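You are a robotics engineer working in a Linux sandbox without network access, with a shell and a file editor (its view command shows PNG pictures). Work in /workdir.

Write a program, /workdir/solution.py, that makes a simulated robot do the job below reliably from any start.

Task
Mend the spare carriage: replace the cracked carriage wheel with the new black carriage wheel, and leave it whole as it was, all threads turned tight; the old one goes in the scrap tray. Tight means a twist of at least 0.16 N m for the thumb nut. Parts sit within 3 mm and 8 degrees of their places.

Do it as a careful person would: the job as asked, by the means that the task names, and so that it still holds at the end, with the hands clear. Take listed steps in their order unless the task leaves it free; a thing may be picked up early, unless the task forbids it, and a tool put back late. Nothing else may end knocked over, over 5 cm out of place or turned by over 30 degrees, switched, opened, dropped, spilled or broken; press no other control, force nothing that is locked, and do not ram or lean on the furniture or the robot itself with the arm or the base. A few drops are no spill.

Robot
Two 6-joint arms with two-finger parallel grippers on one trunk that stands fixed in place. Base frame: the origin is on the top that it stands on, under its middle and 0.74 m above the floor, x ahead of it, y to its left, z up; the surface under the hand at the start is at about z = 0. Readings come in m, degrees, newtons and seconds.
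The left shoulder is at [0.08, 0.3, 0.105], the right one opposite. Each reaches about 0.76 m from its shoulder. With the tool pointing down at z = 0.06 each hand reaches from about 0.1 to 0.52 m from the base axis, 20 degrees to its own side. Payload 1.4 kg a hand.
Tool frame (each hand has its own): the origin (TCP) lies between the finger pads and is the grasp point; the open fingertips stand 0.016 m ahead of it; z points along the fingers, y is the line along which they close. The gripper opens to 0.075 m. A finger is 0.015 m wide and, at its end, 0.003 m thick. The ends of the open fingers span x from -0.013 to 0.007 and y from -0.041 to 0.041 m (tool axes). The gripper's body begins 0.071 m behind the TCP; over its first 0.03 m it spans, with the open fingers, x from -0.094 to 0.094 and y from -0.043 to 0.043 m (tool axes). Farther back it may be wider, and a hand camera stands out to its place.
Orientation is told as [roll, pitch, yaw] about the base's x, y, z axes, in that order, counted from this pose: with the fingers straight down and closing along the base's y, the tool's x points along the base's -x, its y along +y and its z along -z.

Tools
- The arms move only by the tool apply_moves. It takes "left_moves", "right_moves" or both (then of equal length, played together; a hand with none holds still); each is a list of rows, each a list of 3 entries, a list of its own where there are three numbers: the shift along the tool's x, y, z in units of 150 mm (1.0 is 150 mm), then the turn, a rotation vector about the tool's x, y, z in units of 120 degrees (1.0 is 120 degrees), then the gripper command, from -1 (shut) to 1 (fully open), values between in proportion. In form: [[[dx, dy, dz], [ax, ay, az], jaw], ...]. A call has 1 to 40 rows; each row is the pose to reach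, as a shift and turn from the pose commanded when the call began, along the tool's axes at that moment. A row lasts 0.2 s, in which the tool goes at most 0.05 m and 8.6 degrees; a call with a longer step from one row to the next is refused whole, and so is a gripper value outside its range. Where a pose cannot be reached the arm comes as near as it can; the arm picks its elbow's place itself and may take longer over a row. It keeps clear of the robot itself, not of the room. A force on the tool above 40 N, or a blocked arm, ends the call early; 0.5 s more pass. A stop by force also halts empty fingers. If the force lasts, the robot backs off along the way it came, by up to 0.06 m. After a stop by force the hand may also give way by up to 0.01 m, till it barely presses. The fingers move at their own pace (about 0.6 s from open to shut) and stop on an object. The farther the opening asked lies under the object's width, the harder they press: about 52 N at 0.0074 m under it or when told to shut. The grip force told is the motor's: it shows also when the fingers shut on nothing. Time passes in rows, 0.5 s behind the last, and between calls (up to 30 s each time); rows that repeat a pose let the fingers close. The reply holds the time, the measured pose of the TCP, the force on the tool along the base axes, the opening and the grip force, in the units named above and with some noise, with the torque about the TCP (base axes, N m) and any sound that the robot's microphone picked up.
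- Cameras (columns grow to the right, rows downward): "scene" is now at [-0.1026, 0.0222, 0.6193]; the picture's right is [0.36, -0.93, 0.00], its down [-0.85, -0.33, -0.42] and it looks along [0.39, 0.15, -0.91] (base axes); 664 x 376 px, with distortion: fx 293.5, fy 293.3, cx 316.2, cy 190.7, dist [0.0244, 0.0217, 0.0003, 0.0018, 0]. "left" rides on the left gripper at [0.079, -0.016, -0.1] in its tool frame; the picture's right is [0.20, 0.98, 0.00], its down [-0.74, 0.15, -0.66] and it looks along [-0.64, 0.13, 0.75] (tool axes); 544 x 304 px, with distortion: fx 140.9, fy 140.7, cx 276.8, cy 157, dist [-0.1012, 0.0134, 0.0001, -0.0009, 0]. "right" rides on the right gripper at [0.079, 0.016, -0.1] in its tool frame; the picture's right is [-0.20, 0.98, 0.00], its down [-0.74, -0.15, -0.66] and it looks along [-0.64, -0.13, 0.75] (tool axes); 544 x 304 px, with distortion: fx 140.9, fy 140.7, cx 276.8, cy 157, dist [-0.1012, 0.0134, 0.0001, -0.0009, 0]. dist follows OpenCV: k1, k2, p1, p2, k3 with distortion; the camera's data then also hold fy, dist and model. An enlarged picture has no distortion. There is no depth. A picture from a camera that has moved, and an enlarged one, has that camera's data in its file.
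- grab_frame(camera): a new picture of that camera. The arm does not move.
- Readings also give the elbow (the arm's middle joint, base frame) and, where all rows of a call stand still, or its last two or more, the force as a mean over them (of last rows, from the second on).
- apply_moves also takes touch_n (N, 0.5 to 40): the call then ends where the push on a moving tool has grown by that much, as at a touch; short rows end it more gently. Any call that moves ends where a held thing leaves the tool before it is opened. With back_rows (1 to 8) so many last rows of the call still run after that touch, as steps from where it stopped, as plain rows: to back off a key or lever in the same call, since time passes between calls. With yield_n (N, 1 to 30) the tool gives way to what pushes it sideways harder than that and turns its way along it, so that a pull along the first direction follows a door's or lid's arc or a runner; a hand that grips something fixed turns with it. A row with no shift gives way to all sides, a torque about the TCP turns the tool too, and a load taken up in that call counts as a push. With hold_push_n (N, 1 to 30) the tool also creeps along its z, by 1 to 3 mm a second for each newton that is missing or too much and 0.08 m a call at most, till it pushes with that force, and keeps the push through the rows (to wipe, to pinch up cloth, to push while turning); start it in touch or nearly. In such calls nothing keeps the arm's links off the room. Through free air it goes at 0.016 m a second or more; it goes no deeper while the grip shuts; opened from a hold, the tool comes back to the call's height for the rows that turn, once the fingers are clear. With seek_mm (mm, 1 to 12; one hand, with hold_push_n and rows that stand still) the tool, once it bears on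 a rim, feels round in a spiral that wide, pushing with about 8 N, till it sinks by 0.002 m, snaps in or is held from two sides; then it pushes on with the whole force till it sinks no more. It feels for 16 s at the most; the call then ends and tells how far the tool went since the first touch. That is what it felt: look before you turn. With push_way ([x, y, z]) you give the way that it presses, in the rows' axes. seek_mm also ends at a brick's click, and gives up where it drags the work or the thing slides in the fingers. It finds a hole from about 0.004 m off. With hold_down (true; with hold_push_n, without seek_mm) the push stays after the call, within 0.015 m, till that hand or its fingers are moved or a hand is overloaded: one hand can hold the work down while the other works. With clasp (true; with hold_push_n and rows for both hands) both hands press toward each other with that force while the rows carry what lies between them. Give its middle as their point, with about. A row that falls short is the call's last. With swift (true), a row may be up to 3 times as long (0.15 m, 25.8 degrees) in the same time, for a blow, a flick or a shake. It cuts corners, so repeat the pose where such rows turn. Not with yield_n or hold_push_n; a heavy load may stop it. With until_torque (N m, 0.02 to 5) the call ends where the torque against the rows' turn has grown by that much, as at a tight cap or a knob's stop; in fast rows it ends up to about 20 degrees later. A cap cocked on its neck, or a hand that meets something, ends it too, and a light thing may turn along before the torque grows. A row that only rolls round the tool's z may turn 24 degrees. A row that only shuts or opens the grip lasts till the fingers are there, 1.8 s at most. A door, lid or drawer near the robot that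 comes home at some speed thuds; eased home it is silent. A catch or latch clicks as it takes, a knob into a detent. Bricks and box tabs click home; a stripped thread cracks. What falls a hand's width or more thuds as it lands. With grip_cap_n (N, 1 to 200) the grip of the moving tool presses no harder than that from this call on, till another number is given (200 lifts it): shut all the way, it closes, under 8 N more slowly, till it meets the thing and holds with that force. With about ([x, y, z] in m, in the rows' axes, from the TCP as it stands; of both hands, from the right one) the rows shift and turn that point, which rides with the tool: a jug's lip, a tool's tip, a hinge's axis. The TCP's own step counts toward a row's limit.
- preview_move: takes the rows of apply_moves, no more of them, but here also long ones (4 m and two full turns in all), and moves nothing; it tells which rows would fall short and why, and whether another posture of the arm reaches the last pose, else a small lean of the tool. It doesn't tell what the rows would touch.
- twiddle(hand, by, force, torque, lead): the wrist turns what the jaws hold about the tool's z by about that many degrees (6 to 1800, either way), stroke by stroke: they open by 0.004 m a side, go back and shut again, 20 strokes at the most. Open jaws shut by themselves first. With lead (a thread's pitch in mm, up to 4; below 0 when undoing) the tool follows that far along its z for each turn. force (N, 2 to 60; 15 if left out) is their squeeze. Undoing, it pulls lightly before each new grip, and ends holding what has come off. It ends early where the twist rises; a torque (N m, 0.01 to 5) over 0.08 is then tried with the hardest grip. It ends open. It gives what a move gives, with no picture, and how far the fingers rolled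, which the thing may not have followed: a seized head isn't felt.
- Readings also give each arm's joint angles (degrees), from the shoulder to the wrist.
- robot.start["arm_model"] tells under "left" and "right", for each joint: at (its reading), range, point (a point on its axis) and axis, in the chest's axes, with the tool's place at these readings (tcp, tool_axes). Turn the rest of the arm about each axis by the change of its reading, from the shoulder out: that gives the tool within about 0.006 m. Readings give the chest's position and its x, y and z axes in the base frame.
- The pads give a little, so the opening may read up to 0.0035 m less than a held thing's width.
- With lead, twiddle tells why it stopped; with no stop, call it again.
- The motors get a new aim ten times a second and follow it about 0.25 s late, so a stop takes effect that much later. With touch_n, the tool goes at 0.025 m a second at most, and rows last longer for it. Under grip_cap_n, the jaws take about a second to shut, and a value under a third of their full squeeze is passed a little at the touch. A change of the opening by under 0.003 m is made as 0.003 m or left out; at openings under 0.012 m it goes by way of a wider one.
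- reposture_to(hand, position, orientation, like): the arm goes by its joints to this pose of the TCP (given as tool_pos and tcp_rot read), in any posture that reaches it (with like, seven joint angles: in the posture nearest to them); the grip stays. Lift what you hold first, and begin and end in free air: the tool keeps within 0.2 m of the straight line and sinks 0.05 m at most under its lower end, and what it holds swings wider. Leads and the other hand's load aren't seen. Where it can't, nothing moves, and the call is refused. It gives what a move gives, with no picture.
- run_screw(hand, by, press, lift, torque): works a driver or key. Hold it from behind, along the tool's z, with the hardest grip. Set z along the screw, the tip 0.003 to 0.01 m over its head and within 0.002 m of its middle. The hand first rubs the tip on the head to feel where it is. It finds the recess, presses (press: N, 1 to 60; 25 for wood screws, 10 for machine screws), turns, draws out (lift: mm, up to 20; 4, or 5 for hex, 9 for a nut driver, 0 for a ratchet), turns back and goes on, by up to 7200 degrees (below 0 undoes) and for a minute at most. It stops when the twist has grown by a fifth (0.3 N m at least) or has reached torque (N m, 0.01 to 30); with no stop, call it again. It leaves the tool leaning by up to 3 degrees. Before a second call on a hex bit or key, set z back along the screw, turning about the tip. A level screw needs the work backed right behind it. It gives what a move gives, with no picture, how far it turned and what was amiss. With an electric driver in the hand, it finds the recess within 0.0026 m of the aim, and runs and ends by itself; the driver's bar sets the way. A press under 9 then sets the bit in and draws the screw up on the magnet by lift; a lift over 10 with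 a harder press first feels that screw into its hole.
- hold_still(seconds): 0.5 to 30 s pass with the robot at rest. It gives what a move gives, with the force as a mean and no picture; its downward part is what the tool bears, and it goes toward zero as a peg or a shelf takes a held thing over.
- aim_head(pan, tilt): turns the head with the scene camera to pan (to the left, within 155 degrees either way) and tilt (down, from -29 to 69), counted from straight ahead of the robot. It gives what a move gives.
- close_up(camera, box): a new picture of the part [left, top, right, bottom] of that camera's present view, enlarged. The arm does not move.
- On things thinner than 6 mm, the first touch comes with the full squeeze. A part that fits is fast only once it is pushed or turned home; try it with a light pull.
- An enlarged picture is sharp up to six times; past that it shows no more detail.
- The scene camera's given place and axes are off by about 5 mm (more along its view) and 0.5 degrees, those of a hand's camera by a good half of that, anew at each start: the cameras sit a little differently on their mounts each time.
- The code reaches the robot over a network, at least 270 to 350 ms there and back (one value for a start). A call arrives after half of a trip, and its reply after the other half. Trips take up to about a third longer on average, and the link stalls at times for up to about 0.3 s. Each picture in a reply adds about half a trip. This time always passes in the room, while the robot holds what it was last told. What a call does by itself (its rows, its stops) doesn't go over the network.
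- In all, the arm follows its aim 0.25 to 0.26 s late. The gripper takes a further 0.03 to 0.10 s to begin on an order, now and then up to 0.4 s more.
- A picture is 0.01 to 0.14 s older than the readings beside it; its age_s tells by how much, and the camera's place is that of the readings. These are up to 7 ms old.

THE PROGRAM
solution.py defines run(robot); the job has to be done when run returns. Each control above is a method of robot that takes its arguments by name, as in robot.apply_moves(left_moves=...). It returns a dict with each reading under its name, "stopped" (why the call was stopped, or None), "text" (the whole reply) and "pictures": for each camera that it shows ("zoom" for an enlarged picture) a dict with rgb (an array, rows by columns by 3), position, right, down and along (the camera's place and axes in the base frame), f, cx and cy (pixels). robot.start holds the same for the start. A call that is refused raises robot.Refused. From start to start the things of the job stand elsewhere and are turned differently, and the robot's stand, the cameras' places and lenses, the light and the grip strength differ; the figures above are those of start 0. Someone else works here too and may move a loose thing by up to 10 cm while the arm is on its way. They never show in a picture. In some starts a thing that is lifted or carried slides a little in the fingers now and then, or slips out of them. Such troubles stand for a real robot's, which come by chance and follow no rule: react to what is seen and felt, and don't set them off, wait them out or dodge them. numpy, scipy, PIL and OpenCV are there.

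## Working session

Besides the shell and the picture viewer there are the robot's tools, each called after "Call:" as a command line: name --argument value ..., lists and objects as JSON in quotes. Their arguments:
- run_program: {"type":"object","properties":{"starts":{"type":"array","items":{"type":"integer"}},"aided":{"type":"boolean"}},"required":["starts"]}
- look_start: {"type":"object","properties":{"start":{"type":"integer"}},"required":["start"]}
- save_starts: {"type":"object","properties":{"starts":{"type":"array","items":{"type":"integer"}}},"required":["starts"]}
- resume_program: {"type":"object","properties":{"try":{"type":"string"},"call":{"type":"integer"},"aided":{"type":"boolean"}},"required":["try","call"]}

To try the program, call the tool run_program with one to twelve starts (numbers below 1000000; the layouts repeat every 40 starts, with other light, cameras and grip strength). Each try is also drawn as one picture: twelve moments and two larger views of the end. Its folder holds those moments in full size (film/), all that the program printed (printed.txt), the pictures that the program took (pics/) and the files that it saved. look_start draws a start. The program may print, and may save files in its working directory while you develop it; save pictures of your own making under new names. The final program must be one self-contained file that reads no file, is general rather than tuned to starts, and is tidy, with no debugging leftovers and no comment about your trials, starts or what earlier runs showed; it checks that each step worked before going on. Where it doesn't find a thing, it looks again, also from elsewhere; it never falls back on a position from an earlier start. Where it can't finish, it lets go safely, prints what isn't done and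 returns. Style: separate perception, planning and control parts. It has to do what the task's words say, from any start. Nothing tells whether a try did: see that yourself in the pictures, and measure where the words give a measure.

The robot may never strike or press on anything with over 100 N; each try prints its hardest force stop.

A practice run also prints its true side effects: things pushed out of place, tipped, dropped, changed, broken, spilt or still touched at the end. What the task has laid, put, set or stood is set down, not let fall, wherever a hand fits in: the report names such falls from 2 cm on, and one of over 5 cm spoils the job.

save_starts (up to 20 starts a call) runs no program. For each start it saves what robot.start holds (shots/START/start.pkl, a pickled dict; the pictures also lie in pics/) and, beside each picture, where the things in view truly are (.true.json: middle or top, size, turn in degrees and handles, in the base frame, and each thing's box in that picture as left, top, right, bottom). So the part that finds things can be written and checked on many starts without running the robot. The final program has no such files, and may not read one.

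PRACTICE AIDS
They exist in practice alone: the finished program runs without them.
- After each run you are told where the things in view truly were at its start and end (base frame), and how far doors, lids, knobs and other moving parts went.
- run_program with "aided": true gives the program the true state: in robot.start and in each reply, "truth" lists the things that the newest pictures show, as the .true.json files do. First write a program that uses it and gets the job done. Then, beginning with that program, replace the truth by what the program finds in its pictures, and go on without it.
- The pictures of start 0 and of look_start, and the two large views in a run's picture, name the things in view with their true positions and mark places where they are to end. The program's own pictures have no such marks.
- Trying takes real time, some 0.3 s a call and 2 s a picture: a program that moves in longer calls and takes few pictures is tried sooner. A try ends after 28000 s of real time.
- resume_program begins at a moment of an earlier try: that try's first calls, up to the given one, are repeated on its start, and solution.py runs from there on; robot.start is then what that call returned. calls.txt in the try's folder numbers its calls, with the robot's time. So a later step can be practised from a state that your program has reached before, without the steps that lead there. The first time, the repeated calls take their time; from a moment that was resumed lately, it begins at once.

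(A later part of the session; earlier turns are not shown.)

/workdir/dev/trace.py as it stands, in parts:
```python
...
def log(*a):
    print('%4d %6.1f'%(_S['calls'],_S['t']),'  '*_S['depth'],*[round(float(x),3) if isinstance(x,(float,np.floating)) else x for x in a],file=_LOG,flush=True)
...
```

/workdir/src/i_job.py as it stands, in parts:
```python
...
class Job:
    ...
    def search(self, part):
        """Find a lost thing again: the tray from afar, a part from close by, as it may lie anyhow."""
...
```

```bash
cd /workdir; cat > dev/resc.py <<'EOF'
import sys,re
# condensed view of rescues
last=None;n=0;notfound=0
for l in open(sys.argv[1]+'/log.txt'):
    if not re.search(r'!!|seek|follow|> take|on post\? True|> set_down',l): continue
    l=re.sub(r' +',' ',l.strip()).replace('array','').replace('thumb nut','nut').replace('. ',' ').replace('.,',',').replace('.]',']')
    if 'INJECT' in l: notfound=0;n=0
    if 'seek' in l and '-> None' in l:
        n+=1
        if n>2: continue
    if 'is not found' in l: notfound+=1
    if notfound>1 and 'RESULT' not in l: continue
    if 'TRUTH' in l:
        a,b=l.split('TRUTH'); items=re.findall(r"\(\[(.*?)\]\), (\w+)",b)
        m=re.search(r'\[(.*?)\]',a); spot=[float(x) for x in m.group(1).split()]
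        its=[([float(x) for x in i[0].replace(',',' ').split()],i[1]) for i in items]
        its=[i for i in its if not (i[1]=='0' and round(i[0][2]) in (60,38,26))]
        l=a+'T '+' '.join('%s/%s'%([int(x) for x in i[0]],i[1]) for i in its)
    print(l[:170])
EOF
python3 dev/resc.py runs/020_start28 | head -150
```

```text
29 38.2 !! PLAN wheel left T(cost 6.6 lean -40 end [349.1 261.5 20.0 h82 t0.0]) carriage
74 159.7 > set_down left [230.0 130.0 0.0 h-45 t0.0] table
83 178.7 > take left nut(table 7.5) T(cost 0.5 lean 0 end [230.0 130.0 0.0 h-45 t0.0])
93 200.1 !! INJECT drop of nut at [-10.9 69.4]
105 208.9 seek nut [416.4 291 79.9] 0.06 -> None T [421, 281, 15]/0
122 232.0 seek nut [416.4 291 79.9] 0.1 -> (([417.9, 289.8, 13.1]), [-0.03, -0.03, 1.0]) T [421, 281, 15]/0
122 232.0 > take left nut(astray 7.5) T(cost 1.9 lean -10 end [290.0 350.0 0.0 h12 t0.0])
124 242.7 follow True [416 287.1 15.5] [0.01, -0.03, 1.0]
126 244.8 follow True [414.6 285.5 15.6] [0.03, -0.02, 1.0]
128 250.0 follow True [415.3 285.9 16.2] [0.01, -0.01, 1.0]
132 259.5 > set_down left [290.0 350.0 0.0 h12 t0.0] table
142 278.9 !! RESULT b nut:1(100s)
142 278.9 > take left nut(table 7.5) T(cost 0.5 lean 0 end [230.0 130.0 0.0 h-45 t0.0])
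152 298.5 !! INJECT drop of nut at [-63 -64.5]
164 307.3 seek nut [285.7 230.7 79.3] 0.06 -> (([287.6, 231.4, 16.5]), [-0.01, 0.01, 1.0]) T [291, 226, 17]/0
164 307.3 > take left nut(astray 7.5) T(cost 0.6 lean 0 end [230.0 130.0 0.0 h-45 t0.0])
166 316.5 follow True [286.7 230 16.5] [-0.01, 0.0, 1.0]
168 318.6 follow True [285.9 230.2 16.2] [-0.01, 0.0, 1.0]
172 328.3 > set_down left [230.0 130.0 0.0 h-45 t0.0] table
182 347.2 !! RESULT b nut:1(68s)
230 473.5 > set_down left [290.0 350.0 0.0 h12 t0.0] table
239 491.1 > take left nut(table 7.5) T(cost 0.6 lean 0 end [290.0 350.0 0.0 h12 t0.0])
249 511.1 !! INJECT drop of nut at [-26.3 -66.1]
261 518.8 seek nut [314.1 202.5 77.8] 0.06 -> (([317.4, 206.6, 11.6]), [-0.03, -0.06, 1.0]) T [234, 126, 7]/0 [320, 199, 15]/0
261 518.8 > take left nut(astray 7.5) T(cost 2.5 lean -10 end [290.0 350.0 0.0 h12 t0.0])
263 530.5 follow True [316.2 204.9 14.4] [-0.01, -0.03, 1.0]
265 532.6 follow True [315.4 204.8 15.1] [-0.0, -0.01, 1.0]
267 537.5 follow True [316.7 204.9 14.5] [-0.01, -0.02, 1.0]
269 542.2 follow True [316.8 205 14.2] [-0.0, -0.01, 1.0]
271 547.0 follow True [316.9 205.2 14 ] [-0.01, -0.02, 1.0]
273 551.7 follow True [316.8 205.1 13.8] [-0.0, -0.02, 1.0]
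274 556.5 !! TROUBLE the nut does not come between the fingers
284 564.8 seek nut [316.9 205.2 6.8] 0.06 -> (([316.1, 205.5, 15.9]), [-0.0, 0.02, 1.0]) T [234, 126, 7]/0 [320, 199, 15]/0
284 564.8 > take left nut(astray 7.5) T(cost 0.6 lean 0 end [290.0 350.0 0.0 h12 t0.0])
286 575.5 follow True [317.1 207.2 15.2] [-0.01, 0.02, 1.0]
288 577.5 follow True [315.2 207.4 15.4] [0.01, 0.01, 1.0]
290 582.4 follow True [316.8 206.3 14.3] [-0.0, 0.01, 1.0]
292 586.7 follow True [317 205.8 14 ] [-0.0, 0.0, 1.0]
294 591.0 follow True [316.5 204.9 14.3] [-0.01, 0.01, 1.0]
296 595.3 follow True [316.5 204.7 14.1] [-0.01, 0.01, 1.0]
297 599.6 !! TROUBLE the nut does not come between the fingers
306 605.9 seek nut [316.6 204.6 7.1] 0.06 -> (([317.4, 204.5, 12 ]), [-0.03, 0.01, 1.0]) T [234, 126, 7]/0 [320, 199, 15]/0
306 605.9 > take left nut(astray 7.5) T(cost 3.0 lean -10 end [290.0 350.0 0.0 h12 t0.0])
308 616.7 follow True [316.8 204.9 15.1] [-0.02, 0.02, 1.0]
310 618.6 follow True [317.1 205.9 14.9] [0.01, 0.02, 1.0]
312 623.6 follow True [317.5 205.3 14.9] [-0.01, 0.02, 1.0]
314 627.9 follow True [317.2 204.5 15 ] [-0.0, 0.03, 1.0]
316 632.3 follow True [317.4 205.1 15 ] [-0.0, 0.02, 1.0]
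318 636.6 follow True [317.1 204.5 15.1] [-0.0, 0.03, 1.0]
322 646.1 > set_down left [290.0 350.0 0.0 h12 t0.0] table
332 667.5 !! RESULT b nut:1(176s)
332 667.5 > take left nut(table 7.5) T(cost 0.6 lean 0 end [290.0 350.0 0.0 h12 t0.0])
342 689.0 !! INJECT drop of nut at [ 2.3 -36.3]
354 697.8 seek nut [352.5 205.2 76.8] 0.06 -> (([354 , 204.7, 15.4]), [-0.61, -0.39, 0.69]) T [234, 126, 7]/0 [356, 197, 15]/0
354 697.8 !! TROUBLE no arm can bring the nut to the table
362 709.2 seek nut [345.5 199.2 4.8] 0.06 -> (([351.5, 204.5, 19.4]), [-0.55, -0.02, 0.84]) T [234, 126, 7]/0 [356, 197, 15]/0
362 709.2 !! TROUBLE no arm can bring the nut to the table
370 720.4 seek nut [355.3 204.7 13.6] 0.06 -> (([353.2, 205.2, 12.1]), [-0.01, -0.02, 1.0]) T [234, 126, 7]/0 [356, 197, 15]/0
370 720.4 > take left nut(astray 7.5) T(cost 8.8 lean 0 end [290.0 350.0 0.0 h12 t0.0])
372 735.9 follow True [352.6 205.7 14.3] [-0.01, 0.01, 1.0]
374 738.0 follow True [352.8 204.6 14 ] [-0.01, 0.02, 1.0]
376 743.3 follow True [352.7 204.1 13.1] [0.01, 0.02, 1.0]
379 749.8 follow True [353.1 204 12.1] [-0.02, 0.03, 1.0]
382 756.3 follow True [353.1 203.8 12.2] [-0.0, 0.01, 1.0]
385 762.8 follow True [353.3 204 12.4] [-0.01, 0.02, 1.0]
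387 769.3 !! TROUBLE the nut does not come between the fingers
397 775.5 seek nut [353.3 203.9 5.4] 0.06 -> (([354.7, 202.7, 16.6]), [0.02, -0.05, -1.0]) T [234, 126, 7]/0 [357, 198, 15]/0
397 775.5 !! TROUBLE no arm can bring the nut to the table
405 787.3 seek nut [354.6 203 23.6] 0.06 -> (([354.1, 204.7, 16.3]), [-0.01, 0.0, -1.0]) T [234, 126, 7]/0 [357, 198, 15]/0
405 787.3 > take left nut(astray 7.5) T(cost 39.2 lean -140 end [292.1 356.6 16.9 h-108 t80.0])
407 801.8 follow False [354.1 204.7 16.3] [-0.01, 0.0, -1.0]
407 801.8 !! TROUBLE the nut is not where it was
416 807.7 seek nut [354.1 204.7 23.3] 0.06 -> (([354.9, 205.2, 12.4]), [-0.01, -0.0, 1.0]) T [234, 126, 7]/0 [357, 197, 15]/0
416 807.7 > take left nut(astray 7.5) T(cost 10.1 lean 0 end [290.0 350.0 0.0 h12 t0.0])
418 822.5 follow False [354.9 205.2 12.4] [-0.01, -0.0, 1.0]
418 822.5 !! TROUBLE the nut is not where it was
427 832.3 seek nut [354.9 205.2 5.4] 0.06 -> (([354.1, 203.5, 12.3]), [-0.01, 0.02, 1.0]) T [234, 126, 7]/0 [357, 197, 15]/0
427 832.3 > take left nut(astray 7.5) T(cost 8.8 lean 0 end [290.0 350.0 0.0 h12 t0.0])
429 849.5 follow False [354.1 203.5 12.3] [-0.01, 0.02, 1.0]
429 849.5 !! TROUBLE the nut is not where it was
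438 858.0 seek nut [354.1 203.3 5.3] 0.06 -> (([354 , 203.5, 17.1]), [-0.61, 0.15, 0.78]) T [234, 126, 7]/0 [357, 197, 15]/0
438 858.0 > take left nut(astray 7.5) T(cost 11.1 lean -20 end [290.0 350.0 0.0 h12 t0.0])
440 870.4 follow False [354 203.5 17.1] [-0.61, 0.15, 0.78]
440 870.4 !! TROUBLE the nut is not where it was
440 870.4 !! RESULT b nut:0(203s)
488 996.3 > set_down left [290.0 350.0 0.0 h12 t0.0] table
489 1002.3 !! STOP apply_moves stopped in row 20 (left hand): the held thing left the tool; the commanded pose is now the measured one
489 1002.3 !! TROUBLE stopped in row 20 (left hand): the held thing left the tool; the commanded pose is now the measured one
499 1009.2 seek nut [289.3 350.3 43 ] 0.06 -> None T [234, 126, 7]/0 [354, 197, 15]/0 [251, 337, 7]/180
509 1025.5 seek nut [243.7 343.8 0 ] 0.03 -> (([244 , 342.3, 4.3]), [0.0, 0.01, 1.0]) T [234, 126, 7]/0 [354, 197, 15]/0 [251, 337, 7]/180
509 1025.5 > take left nut(table 7.5) T(cost 0.6 lean 0 end [290.0 350.0 0.0 h12 t0.0])
518 1048.4 !! INJECT drop of nut at [-26.3 64.1]
530 1056.9 seek nut [402.4 294.8 77.9] 0.06 -> (([397.8, 293.1, 17.1]), [0.4, -0.45, -0.8]) T [234, 126, 7]/0 [354, 197, 15]/0 [404, 285, 15]/180
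530 1056.9 > take left nut(astray 7.5) T(cost 31.6 lean 130 end [265.5 55.4 14.6 h-50 t90.0])
532 1067.7 follow False [397.8 293.1 17.1] [0.4, -0.45, -0.8]
532 1067.7 !! TROUBLE the nut is not where it was
541 1074.2 seek nut [395 296.2 22.7] 0.06 -> (([398.1, 291.6, 17 ]), [0.74, 0.21, -0.64]) T [234, 126, 7]/0 [354, 197, 15]/0 [404, 285, 15]/180
541 1074.2 > take left nut(astray 7.5) T(cost 26.7 lean 110 end [265.8 55.0 12.5 h-50 t70.0])
543 1084.7 follow False [398.1 291.6 17 ] [0.74, 0.21, -0.64]
543 1084.7 !! TROUBLE the nut is not where it was
552 1091.2 seek nut [393 290.1 21.5] 0.06 -> (([399.2, 291.9, 14.1]), [0.18, -0.64, 0.74]) T [234, 126, 7]/0 [354, 197, 15]/0 [404, 285, 15]/180
552 1091.2 > take left nut(astray 7.5) T(cost 6.7 lean -30 end [290.0 350.0 0.0 h12 t0.0])
554 1103.2 follow False [399.2 291.9 14.1] [0.18, -0.64, 0.74]
554 1103.2 !! TROUBLE the nut is not where it was
563 1112.6 seek nut [397.9 296.4 8.9] 0.06 -> (([399.9, 293 , 14.5]), [-0.67, -0.24, 0.7]) T [234, 126, 7]/0 [354, 197, 15]/0 [404, 285, 15]/180
563 1112.6 > take left nut(astray 7.5) T(cost 3.1 lean -20 end [290.0 350.0 0.0 h12 t0.0])
565 1123.9 follow False [399.9 293 14.5] [-0.67, -0.24, 0.7]
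565 1123.9 !! TROUBLE the nut is not where it was
565 1123.9 !! RESULT b nut:0(98s)
565 1123.9 > take left top plate(carriage 0.0) T(cost 1.7 lean 15 end [370.0 450.0 0.0 h26 t0.0])
577 1146.8 > set_down left [370.0 450.0 0.0 h26 t0.0] table
586 1162.9 > take left top plate(table 0.0) T(cost 0.7 lean 5 end [370.0 450.0 0.0 h26 t0.0])
596 1183.2 !! INJECT drop of top plate at [-64.5 -36.2]
609 1191.7 seek top plate [304.1 252.4 77.5] 0.06 -> (([267.9, 252.4, 24.5]), [0.01, 0.0, 1.0]) T [270, 247, 24]/0
609 1191.7 > take left top plate(astray 0.0) T(cost 0.8 lean 0 end [290.0 450.0 0.0 h33 t0.0])
611 1201.3 follow True [267.9 252.8 23.4] [0.0, -0.0, 1.0]
613 1203.7 follow True [267.2 252.2 24.4] [0.01, -0.01, 1.0]
617 1213.2 > set_down left [290.0 450.0 0.0 h33 t0.0] table
627 1233.0 !! RESULT plate:1(70s)
627 1233.0 > take left top plate(table 0.0) T(cost 0.7 lean 0 end [290.0 450.0 0.0 h33 t0.0])
637 1252.4 !! INJECT drop of top plate at [-73.4 -25.1]
649 1260.9 seek top plate [306.4 263 77 ] 0.06 -> (([273.6, 273.1, 27 ]), [-0.28, 0.19, 0.94]) T [276, 267, 27]/20
649 1260.9 > take left top plate(astray 0.0) T(cost 0.7 lean 0 end [290.0 450.0 0.0 h33 t0.0])
651 1270.3 follow True [273.5 273.7 27.5] [-0.27, 0.2, 0.94]
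653 1272.4 follow True [273 273 27] [-0.27, 0.2, 0.94]
657 1282.0 > set_down left [290.0 450.0 0.0 h33 t0.0] table
658 1282.8 !! STOP apply_moves stopped in row 1 (left hand): the held thing left the tool; the commanded pose is now the measured one
658 1282.8 !! TROUBLE stopped in row 1 (left hand): the held thing left the tool; the commanded pose is now the measured one
670 1290.7 seek top plate [275.6 271.5 53.3] 0.06 -> (([273.9, 272 , 26.3]), [-0.29, 0.19, 0.94]) T [277, 265, 27]/20
670 1290.7 > take left top plate(astray 0.0) T(cost 0.7 lean 0 end [310.0 450.0 0.0 h31 t0.0])
672 1299.2 follow True [273.2 272.1 27.6] [-0.28, 0.18, 0.94]
674 1301.4 follow True [273.5 270.3 27.5] [-0.27, 0.19, 0.94]
678 1311.1 > set_down left [310.0 450.0 0.0 h31 t0.0] table
688 1331.0 !! RESULT plate:1(98s)
697 1337.6 seek nut [358.3 202.4 11.7] 0.06 -> (([350.7, 202.2, 15 ]), [-0.02, -0.0, 1.0]) T [234, 126, 7]/0 [354, 197, 15]/0 [404, 285, 15]/180
697 1337.6 > take left nut(astray 7.5) T(cost 2.9 lean 0 end [290.0 350.0 0.0 h12 t0.0])
699 1351.6 follow True [351.7 204 16.8] [-0.0, -0.0, 1.0]
701 1353.9 follow True [351.6 203.3 16.1] [0.0, 0.0, 1.0]
705 1364.2 > set_down left [290.0 350.0 0.0 h12 t0.0] table
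724 1391.1 seek nut [404.6 294.7 9.6] 0.06 -> (([400.4, 290.5, 15.2]), [-0.02, -0.0, -1.0]) T [234, 126, 7]/0 [296, 344, 7]/0 [404, 285, 15]/180
724 1391.1 > take left nut(astray 7.5) T(cost 35.3 lean 150 end [265.8 55.0 18.6 h130 t70.0])
726 1404.2 follow False [400.4 290.5 15.2] [-0.02, -0.0, -1.0]
726 1404.2 !! TROUBLE the nut is not where it was
735 1410.9 seek nut [400.5 290.5 22.2] 0.06 -> (([400.5, 290.7, 14.8]), [-0.01, 0.0, -1.0]) T [234, 126, 7]/0 [296, 344, 7]/0 [404, 285, 15]/180
735 1410.9 > take left nut(astray 7.5) T(cost 35.5 lean 150 end [285.3 74.7 18.6 h135 t70.0])
737 1423.5 follow False [400.5 290.7 14.8] [-0.01, 0.0, -1.0]
737 1423.5 !! TROUBLE the nut is not where it was
746 1432.5 seek nut [400.5 290.7 21.8] 0.06 -> (([399.3, 290.8, 15.1]), [-0.58, 0.46, 0.68]) T [234, 126, 7]/0 [296, 344, 7]/0 [404, 285, 15]/180
746 1432.5 > take left nut(astray 7.5) T(cost 2.3 lean -20 end [190.0 50.0 0.0 h-63 t0.0])
748 1441.7 follow False [399.3 290.8 15.1] [-0.58, 0.46, 0.68]
```

```bash
cd /workdir; ls runs/019_start99 | grep -v '^f[0-9]'; for r in runs/01[689]_*; do echo $r $(grep -c 'left the tool\|has left the fingers' $r/log.txt) $(grep -h 'seek' $r/log.txt | grep -v None | sed 's/.*seek \([a-z ]*\) \[.*), \[\(.*\)\]) TRUTH.*/\1:\2;/'); done
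```

```text
calls.txt
film
film.png
log.txt
pics
printed.txt
room0008.png
room0023.png
sends.txt
solution.py
survey.pkl
runs/016_start102 0
runs/016_start110 0
runs/016_start124 2
runs/016_start43 0
runs/018_start41 2 new wheel:-0.0, 0.02, 1.0; spacer:0.02, 0.01, 1.0;
runs/018_start53 0
runs/018_start59 0
runs/018_start63 4 thumb nut:-0.64, 0.77, -0.0; thumb nut:0.03, -0.02, 1.0; thumb nut:0.01, -0.02, 1.0;
runs/018_start64 2 thumb nut:0.01, 0.02, 1.0;
runs/018_start67 2 thumb nut:0.95, 0.3, -0.01; thumb nut:0.02, -0.03, 1.0; thumb nut:0.03, -0.02, 1.0;
runs/018_start71 0
runs/018_start82 2 thumb nut:0.5, -0.86, -0.01; thumb nut:0.02, 0.03, 1.0;
runs/019_start111 0
runs/019_start150 0
runs/019_start46 2 thumb nut:-0.01, -0.01, 1.0;
runs/019_start54 0
runs/019_start68 0
runs/019_start72 2 thumb nut:0.31, 0.95, -0.01; thumb nut:0.3, 0.95, -0.03; thumb nut:0.28, 0.96, -0.0; thumb nut:0.29, 0.96, -0.01; thumb nut:0.3, 0.95, -0.01; thumb nut:0.29, 0.96, -0.0; thumb nut:0.31, 0.95, -0.03; thumb nut:0.3, 0.95, -0.02;
runs/019_start77 0
runs/019_start99 0
```

```bash
cd /workdir; python3 dev/resc.py runs/020_start32 | grep -v "follow True\|> set_down\|table 7.5\|table 0.0" | cut -c1-140 | head -90
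```

```text
23 31.9 !! PLAN wheel left T(cost 1.1 lean -10 end [351.5 253.2 20.0 h-24 t0.0]) carriage
89 188.0 !! INJECT drop of nut at [52.7 2 ]
101 198.0 seek nut [418.7 187.6 78.7] 0.06 -> (([455.2, 148.8, 9.3]), [-0.01, 0.0, 1.0]) T [459, 150, 7]/0
101 198.0 !! RESULT b nut:1(30s)
116 234.2 !! INJECT drop of nut at [50.7 -2.9]
128 246.7 seek nut [418.7 184 68.9] 0.06 -> (([473.7, 143.3, 9.8]), [-0.01, -0.01, 1.0]) T [477, 146, 7]/0
128 246.7 !! RESULT b nut:1(49s)
204 436.9 !! INJECT drop of nut at [14.5 -8.5]
216 444.5 seek nut [383 206.6 79 ] 0.06 -> (([359.8, 200.4, 22.4]), [0.83, 0.56, -0.02]) T [477, 146, 7]/0 [361, 202, 22]/90
216 444.5 !! TROUBLE no arm can bring the nut to the table
224 456.1 seek nut [359.6 200.3 7.8] 0.06 -> (([359 , 201.5, 22.9]), [0.83, 0.55, -0.01]) T [477, 146, 7]/0 [361, 202, 22]/90
224 456.1 !! TROUBLE no arm can bring the nut to the table
232 467.2 seek nut [358.8 201.4 8.3] 0.06 -> (([358.9, 201.6, 22.5]), [0.84, 0.55, 0.0]) T [477, 146, 7]/0 [361, 202, 22]/90
232 467.2 !! TROUBLE no arm can bring the nut to the table
240 480.3 seek nut [358.9 201.6 7.9] 0.06 -> (([359.8, 200.8, 22.8]), [0.83, 0.56, -0.01]) T [477, 146, 7]/0 [361, 202, 22]/90
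240 480.3 !! TROUBLE no arm can bring the nut to the table
240 480.3 !! RESULT b nut:0(65s)
302 639.7 !! INJECT drop of nut at [ 46.1 -69.5]
314 651.1 seek nut [363.5 142.2 77.7] 0.06 -> (([356 , 199.8, 23.4]), [0.83, 0.55, -0.02]) T [477, 146, 7]/0 [359, 201, 22]/90 [358, 134, 17
314 651.1 !! TROUBLE no arm can bring the nut to the table
322 661.7 seek nut [355.7 199.6 8.8] 0.06 -> (([356.3, 199.8, 24.1]), [0.83, 0.55, -0.02]) T [477, 146, 7]/0 [359, 201, 22]/90 [358, 134, 17
322 661.7 !! TROUBLE no arm can bring the nut to the table
330 673.1 seek nut [356.1 199.7 9.4] 0.06 -> (([356.5, 199.9, 23.4]), [0.84, 0.55, -0.01]) T [477, 146, 7]/0 [359, 201, 22]/90 [358, 134, 17
330 673.1 !! TROUBLE no arm can bring the nut to the table
338 685.9 seek nut [356.4 199.8 8.7] 0.06 -> (([358.5, 198.2, 21.3]), [0.84, 0.54, -0.03]) T [477, 146, 7]/0 [359, 201, 22]/90 [358, 134, 17
338 685.9 > take left nut(astray 7.5) T(cost 14.7 lean -30 end [270.0 70.0 0.0 h-138 t0.0])
355 731.9 !! TROUBLE the nut does not come between the fingers
365 738.9 seek nut [360.4 199.5 4.4] 0.06 -> (([357.3, 199.3, 22 ]), [0.83, 0.55, -0.02]) T [477, 146, 7]/0 [361, 200, 22]/90 [358, 134, 17]
365 738.9 !! TROUBLE no arm can bring the nut to the table
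365 738.9 !! RESULT b nut:0(120s)
365 738.9 > take left top plate(carriage 0.0) T(cost 1.7 lean 15 end [250.0 50.0 0.0 h-53 t0.0])
396 803.4 !! INJECT drop of top plate at [ 92.4 -89.2]
409 817.4 seek top plate [386 97.1 77.1] 0.06 -> (([386.3, 92.8, 25.8]), [0.15, -0.2, 0.97]) T [386, 95, 27]/15
409 817.4 > take left top plate(astray 0.0) T(cost 7.2 lean 15 end [250.0 50.0 0.0 h-53 t0.0])
433 875.4 !! RESULT plate:1(91s)
443 897.0 !! INJECT drop of top plate at [-21.3 2.7]
456 904.5 seek top plate [368.4 239.6 75.7] 0.06 -> (([391.2, 234.9, 36.2]), [0.28, 0.21, 0.94]) T [393, 238, 36]/20
456 904.5 > take left top plate(astray 0.0) T(cost 2.5 lean 15 end [250.0 50.0 0.0 h-53 t0.0])
476 950.1 !! RESULT plate:1(75s)
485 957.5 seek nut [359.7 200.7 8.1] 0.06 -> (([356.4, 200.7, 23 ]), [0.87, 0.49, 0.0]) T [477, 146, 7]/0 [359, 202, 22]/90 [358, 134, 17]/1
485 957.5 > take left nut(astray 7.5) T(cost 7.1 lean 0 end [290.0 350.0 0.0 h-48 t0.0])
509 1009.6 seek nut [289.7 350.2 0 ] 0.06 -> (([289.1, 349.5, 14.3]), [-0.74, -0.67, -0.0]) T [477, 146, 7]/0 [292, 352, 14]/90 [358, 134, 1
509 1009.6 > take left nut(astray 7.5) T(cost 9.8 lean -50 end [290.4 351.2 1.3 h72 t10.0])
534 1051.4 seek nut [290.2 350.1 0 ] 0.06 -> (([290.1, 350.7, 11.1]), [-0.01, -0.03, 1.0]) T [477, 146, 7]/0 [294, 355, 7]/0 [358, 134, 17]/
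542 1061.2 seek nut [357.1 199.2 7.4] 0.06 -> None T [477, 146, 7]/0 [294, 355, 7]/0 [358, 134, 17]/180
560 1083.2 seek nut [357.1 199.2 7.4] 0.1 -> (([355.5, 131.7, 17.1]), [-0.36, 0.48, 0.8]) T [477, 146, 7]/0 [294, 355, 7]/0 [358, 134, 17]/1
560 1083.2 !! TROUBLE no arm can bring the nut to the table
568 1096.1 seek nut [358 128.4 11.5] 0.06 -> (([355.9, 132.3, 16.8]), [0.0, -0.01, -1.0]) T [477, 146, 7]/0 [294, 355, 7]/0 [358, 134, 17]/1
568 1096.1 > take left nut(astray 7.5) T(cost 35.2 lean 150 end [343.9 407.7 18.6 h-159 t70.0])
600 1169.5 seek nut [355.3 412.5 0 ] 0.06 -> (([352.7, 405 , 13.9]), [0.89, 0.46, -0.01]) T [477, 146, 7]/0 [294, 355, 7]/0 [354, 407, 14]/9
600 1169.5 > take left nut(astray 7.5) T(cost 15.5 lean 80 end [345.8 408.4 6.5 h21 t40.0])
629 1221.5 seek nut [351.4 411.8 0 ] 0.06 -> (([347.6, 409.4, 8.7]), [-0.0, -0.02, 1.0]) T [477, 146, 7]/0 [294, 355, 7]/0 [349, 410, 7]/0
629 1221.5 > take left spacer(carriage 0.0) T(cost 0.7 lean 0 end [270.0 430.0 0.0 h32 t0.0])
661 1285.6 !! INJECT drop of spacer at [-67.1 -11.5]
673 1294.0 seek spacer [325.5 262.3 80.1] 0.06 -> None T [328, 265, 16]/0 [445, 238, 14]/0 [372, 164, 14]/0
703 1321.2 seek spacer [325.5 262.3 80.1] 0.1 -> None T [328, 265, 16]/0 [445, 238, 14]/0 [372, 164, 14]/0
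745 1397.9 !! TEXT right hand out of reach, approached as far as the arm can: row 8 (row 8: the arm would meet the robot's body; short by 0.
813 1467.1 !! TROUBLE the spacer is not found
851 1498.3 seek spacer [325.5 262.3 80.1] 0.1 -> (([327.8, 263.2, 11 ]), [0.01, 0.01, 1.0]) T [328, 265, 16]/0 [445, 238, 14]/0 [372, 164, 1
851 1498.3 > take left spacer(astray 0.0) T(cost 2.9 lean 10 end [270.0 430.0 0.0 h32 t0.0])
869 1536.5 !! RESULT pacer:1(270s)
879 1557.4 !! INJECT drop of spacer at [ -2.9 -46.9]
891 1568.4 seek spacer [345.6 191.1 80.1] 0.06 -> (([334.8, 252.1, 41.3]), [0.71, -0.68, -0.2]) T [355, 255, 14]/0 [347, 192, 14]/0 [446, 23
891 1568.4 > take left spacer(astray 0.0) T(cost 19.3 lean 80 end [266.7 428.0 5.1 h32 t40.0])
892 1579.7 !! TEXT left hand out of reach, approached as far as the arm can: row 21 (row 21: joint 4 at its end (1 is at the shoulder); shor
893 1579.7 follow False [334.8 252.1 41.3] [0.71, -0.68, -0.2]
893 1579.7 !! TROUBLE the spacer is not where it was
903 1586.3 seek spacer [330.6 256.2 42.5] 0.06 -> None T [347, 192, 14]/0 [446, 238, 14]/0 [372, 164, 14]/0
933 1613.5 seek spacer [330.6 256.2 42.5] 0.1 -> None T [347, 192, 14]/0 [446, 238, 14]/0 [372, 164, 14]/0
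1041 1759.5 !! TROUBLE the spacer is not found
1079 1790.6 seek spacer [330.6 256.2 42.5] 0.1 -> (([333 , 254.4, 41.3]), [-0.78, 0.61, 0.16]) T [347, 192, 14]/0 [446, 238, 14]/0 [372, 164
1079 1790.6 > take left spacer(astray 0.0) T(cost 3.8 lean -30 end [110.0 70.0 0.0 h-78 t0.0])
1081 1800.1 follow False [333 254.4 41.3] [-0.78, 0.61, 0.16]
1081 1800.1 !! TROUBLE the spacer is not where it was
1089 1803.4 seek spacer [337.7 250.8 40.3] 0.06 -> (([350.1, 256.4, 43.9]), [0.74, -0.67, -0.06]) T [347, 192, 14]/0 [446, 238, 14]/0 [372, 
1089 1803.4 > take left spacer(astray 0.0) T(cost 16.8 lean 80 end [266.7 428.0 5.1 h32 t40.0])
1094 1817.6 !! TEXT left hand out of reach, approached as far as the arm can: row 7 (row 7: joint 4 at its end (1 is at the shoulder); short
1097 1820.8 !! TEXT left hand out of reach, approached as far as the arm can: row 4 (row 4: joint 4 at its end (1 is at the shoulder); short
1100 1824.0 !! TEXT left hand out of reach, approached as far as the arm can: row 4 (row 4: joint 4 at its end (1 is at the shoulder); short
1106 1832.7 !! TEXT left hand out of reach, approached as far as the arm can: row 2 (row 2: joint 4 at its end (1 is at the shoulder); short
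1106 1832.7 !! TROUBLE the spacer does not come between the fingers
1108 1835.8 !! TEXT left hand out of reach, approached as far as the arm can: row 6 (row 6: joint 4 at its end (1 is at the shoulder); short
1118 1845.4 seek spacer [348 254.9 40.2] 0.06 -> (([353.6, 254 , 36.9]), [0.81, -0.39, -0.44]) T [345, 193, 14]/0 [444, 236, 14]/0 [370, 164
1118 1845.4 > take left spacer(astray 0.0) T(cost 22.9 lean 100 end [265.6 427.3 6.9 h32 t60.0])
1126 1867.3 !! TROUBLE the spacer is not gripped
1136 1875.4 seek spacer [346.7 256.9 36.6] 0.06 -> (([349 , 250.3, 43.3]), [-0.71, -0.7, 0.1]) T [346, 193, 14]/0 [445, 238, 14]/0 [370, 165
1136 1875.4 > take left spacer(astray 0.0) T(cost 4.4 lean -30 end [110.0 70.0 0.0 h-78 t0.0])
1138 1883.6 follow False [349 250.3 43.3] [-0.71, -0.7, 0.1]
1138 1883.6 !! TROUBLE the spacer is not where it was
1146 1889.3 seek spacer [353.2 254.5 42.8] 0.06 -> (([345.2, 191.1, 12.8]), [0.01, -0.01, 1.0]) T [346, 193, 14]/0 [445, 238, 14]/0 [370, 16
```

```bash
cd /workdir; cat dev/picof.py dev/mont.py dev/t28.py; ls runs/020_start28/f050[5-9]* runs/020_start25/f015[2-7]*; python3 dev/picof.py runs/020_start28 506 507 510 511 512 513 514 515 516 517
```

```text
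"""picof.py rundir call... : the picture files of close_up calls"""
import sys,glob,re
d=sys.argv[1]; calls=[int(l.split()[0]) for l in open(d+'/calls.txt') if 'close_up' in l]
z=sorted(glob.glob(d+'/pics/*_zoom.png'),key=lambda p:int(re.search(r'(\d+)_zoom',p).group(1)))
assert len(z)==len(calls),(len(z),len(calls))
print(*[z[calls.index(int(c))] for c in sys.argv[2:]])
import cv2,numpy as np,sys
def mont(files,cols=2,out='/tmp/m.png',scale=1.0):
    ims=[cv2.imread(x) if isinstance(x,str) else x for x in files]
    if scale!=1: ims=[cv2.resize(i,None,fx=scale,fy=scale,interpolation=cv2.INTER_AREA if scale<1 else cv2.INTER_CUBIC) for i in ims]
    h=max(i.shape[0] for i in ims);w=max(i.shape[1] for i in ims)
    rows=-(-len(ims)//cols)
    M=np.zeros((rows*h,cols*w,3),np.uint8)
    for k,i in enumerate(ims):
        M[k//cols*h:k//cols*h+i.shape[0],k%cols*w:k%cols*w+i.shape[1]]=i
        if isinstance(files[k],str): cv2.putText(M,files[k].split('/')[-1][:12],(k%cols*w+3,k//cols*h+12),0,0.4,(0,255,0),1)
    cv2.imwrite(out,M)
if __name__=='__main__':
    mont(sys.argv[3:],int(sys.argv[1]),scale=float(sys.argv[2]))
"""offline seek on pictures of run 017"""
import sys,subprocess; names=sys.argv[1:]; sys.argv=sys.argv[:1]
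exec(open('t21.py').read().split('ims=[]')[0])
CASES={ # run, call, carriage, lost, off, spot, reach
 'a':('017_start11',338,(.416,.120,-45),'cracked','n0 n1 n2 top sp',(.507,.157),.06),
 'b':('017_start14',167,(.417,.192,-45),'n1','n0',(.423,.193),.1),
 'c':('017_start12',152,(.346,.191,-45),'n1','n0',(.408,.204),.06),
 'd':('017_start12',229,(.346,.191,-45),'n2','n0 n1',(.281,.162),.06),
 'e':('017_start14',140,(.417,.192,-45),'n1','n0',(.434,.207),.06),
 'f':('017_start1',227,(.310,-.12,0),'n2','n0 n1',(.274,-.209),.06),
 'g':('017_start12',81,(.346,.191,-45),'n0','',(.312,.240),.06),
}
ims=[]
for n in names:
    run,call,c,lost,off,spot,reach=CASES[n]
    p=subprocess.check_output(['python3','picof.py','../runs/'+run,str(call)],text=True).strip()
    arm=FakeArm(p); arm.opening=.075; b=Bench(); b.set_carriage(upright([*c[:2],0],c[2]),0)
    st=pickle.load(open('../shots/22/start.pkl','rb')); side='left' if c[1]>0 else 'right'; arm.mount=inverse(read_pose(st,side))@Picture(st['pictures'][side]).pose
    P=dict(n0=b.nuts[0],n1=b.nuts[1],n2=b.nuts[2],top=b.top_plate,sp=b.spacer,cracked=b.cracked_wheel)
    for k in off.split()+[lost]: P[k].place='lost'
    f=Fit(arm.src,b.carriage_model(),inverse(arm.camera)@b.carriage,spread(.02,6)).solve(60,(-8,-4,0,4,8))
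    arm.camera=b.carriage@inverse(f.pose); eye=Eye(b,arm); t=time.time(); kind=P[lost].kind
    fits=[]; ft=eye.fit
    def fit(*a,**k):
        f=ft(*a,**k); fits.append(f); Q=arm.camera@f.pose@f.model[0][1]; print('   %.2f %.2f %d'%(f.quality(),f.share,f.count),moved(Q,[0,0,.007])*1e3,Q[:3,2]); return f
    eye.fit=fit
    pose=eye.seek(kind,np.array([*spot,0]),reach); print(n,'%.2f'%f.share,None if pose is None else (moved(pose,[0,0,.007])*1e3,pose[:3,2]),'%.1fs'%(time.time()-t))
    best=max(fits,key=Fit.quality)
    if pose is not None: best=Fit(best.picture,kind.model,inverse(arm.camera)@pose,spread(.01,5))
    ims.append(draw(best))
mont(ims,3)
runs/020_start25/f0154_thumbnutX.jpg
runs/020_start25/f0155_thumbnutX.jpg
runs/020_start25/f0156_thumbnutX.jpg
runs/020_start25/f0157_thumbnutX.jpg
runs/020_start28/f0506_thumbnutX.jpg
runs/020_start28/f0507_thumbnutX.jpg
runs/020_start28/f0508_thumbnutX.jpg
runs/020_start28/f0509_thumbnutX.jpgTraceback (most recent call last):
  File "/workdir/dev/picof.py", line 6, in <module>
    print(*[z[calls.index(int(c))] for c in sys.argv[2:]])
              ~~~~~~~~~~~^^^^^^^^
ValueError: 510 is not in list
```

```bash
cd /workdir; awk '$1>=500 && $1<=518' runs/020_start28/log.txt | sed 's/  */ /g' | cut -c1-130 | grep -v "> "; python3 dev/mont.py 3 0.7 $(python3 dev/picof.py runs/020_start28 506 511 513 516) $(python3 dev/picof.py runs/020_start25 143 154)
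```

```text
 503 1020.0 examine thumb nut [246. 345. 0.] 0.79 49 [243.7 343.8 0.0 h-0 t0.0]
 506 1025.5 fit thumbnutX 0.64 56 q0.64 d [ 0.1 0.3 -0.4] [0.6 0.5 5. ] sd [0.5 1.6 3.3] [ 1. 1.1 10.5]
 507 1025.5 fit thumbnutX 0.47 29 q0.47 d [ 0.2 -0. -1.8] [-3.9 0.1 -6. ] sd [0.6 2.8 3. ] [4.2 2.5 4.6]
 508 1025.5 fit thumbnutX 0.50 31 q0.50 d [ 0.3 -0.1 -1.2] [-0.8 1.9 8.3] sd [1.7 1.7 3.1] [3.5 2.8 4.4]
 509 1025.5 fit thumbnutX 0.40 34 q0.40 d [0.1 0.1 0.3] [ 1.1 -1.7 -0.2] sd [1.3 2.1 1.3] [7.5 4.4 8.8]
 509 1025.5 looked thumb nut(table 7.5) [243.9 342.3 0.0 h-5 t0.0]
 511 1033.4 fit thumbnut 0.82 51 d [ 1.1 -1.2 -3.9] [-0.2 0. 0. ] sd [0.4 0.3 0.7] [1.2 1.3 0. ]
 513 1035.6 fit thumbnut 0.81 50 d [-0.3 0.2 -2.7] [-0.1 0.4 -0. ] sd [0.3 0.2 0.4] [1. 1. 0.]
 514 1040.7 settled [-0.2 0.2 -0.8] [-0.2 0.2 0.3] sag [ 0. -0. -0.1 -0.1 0. 0.1]
 516 1042.0 fit thumbnut 0.83 35 d [ 2.4 0. -1.7] [-0.2 0. 0. ] sd [0.5 0.2 0.5] [0.8 1. 0. ]
 518 1048.4 !! INJECT drop of thumb nut at [-26.3 64.1]
```

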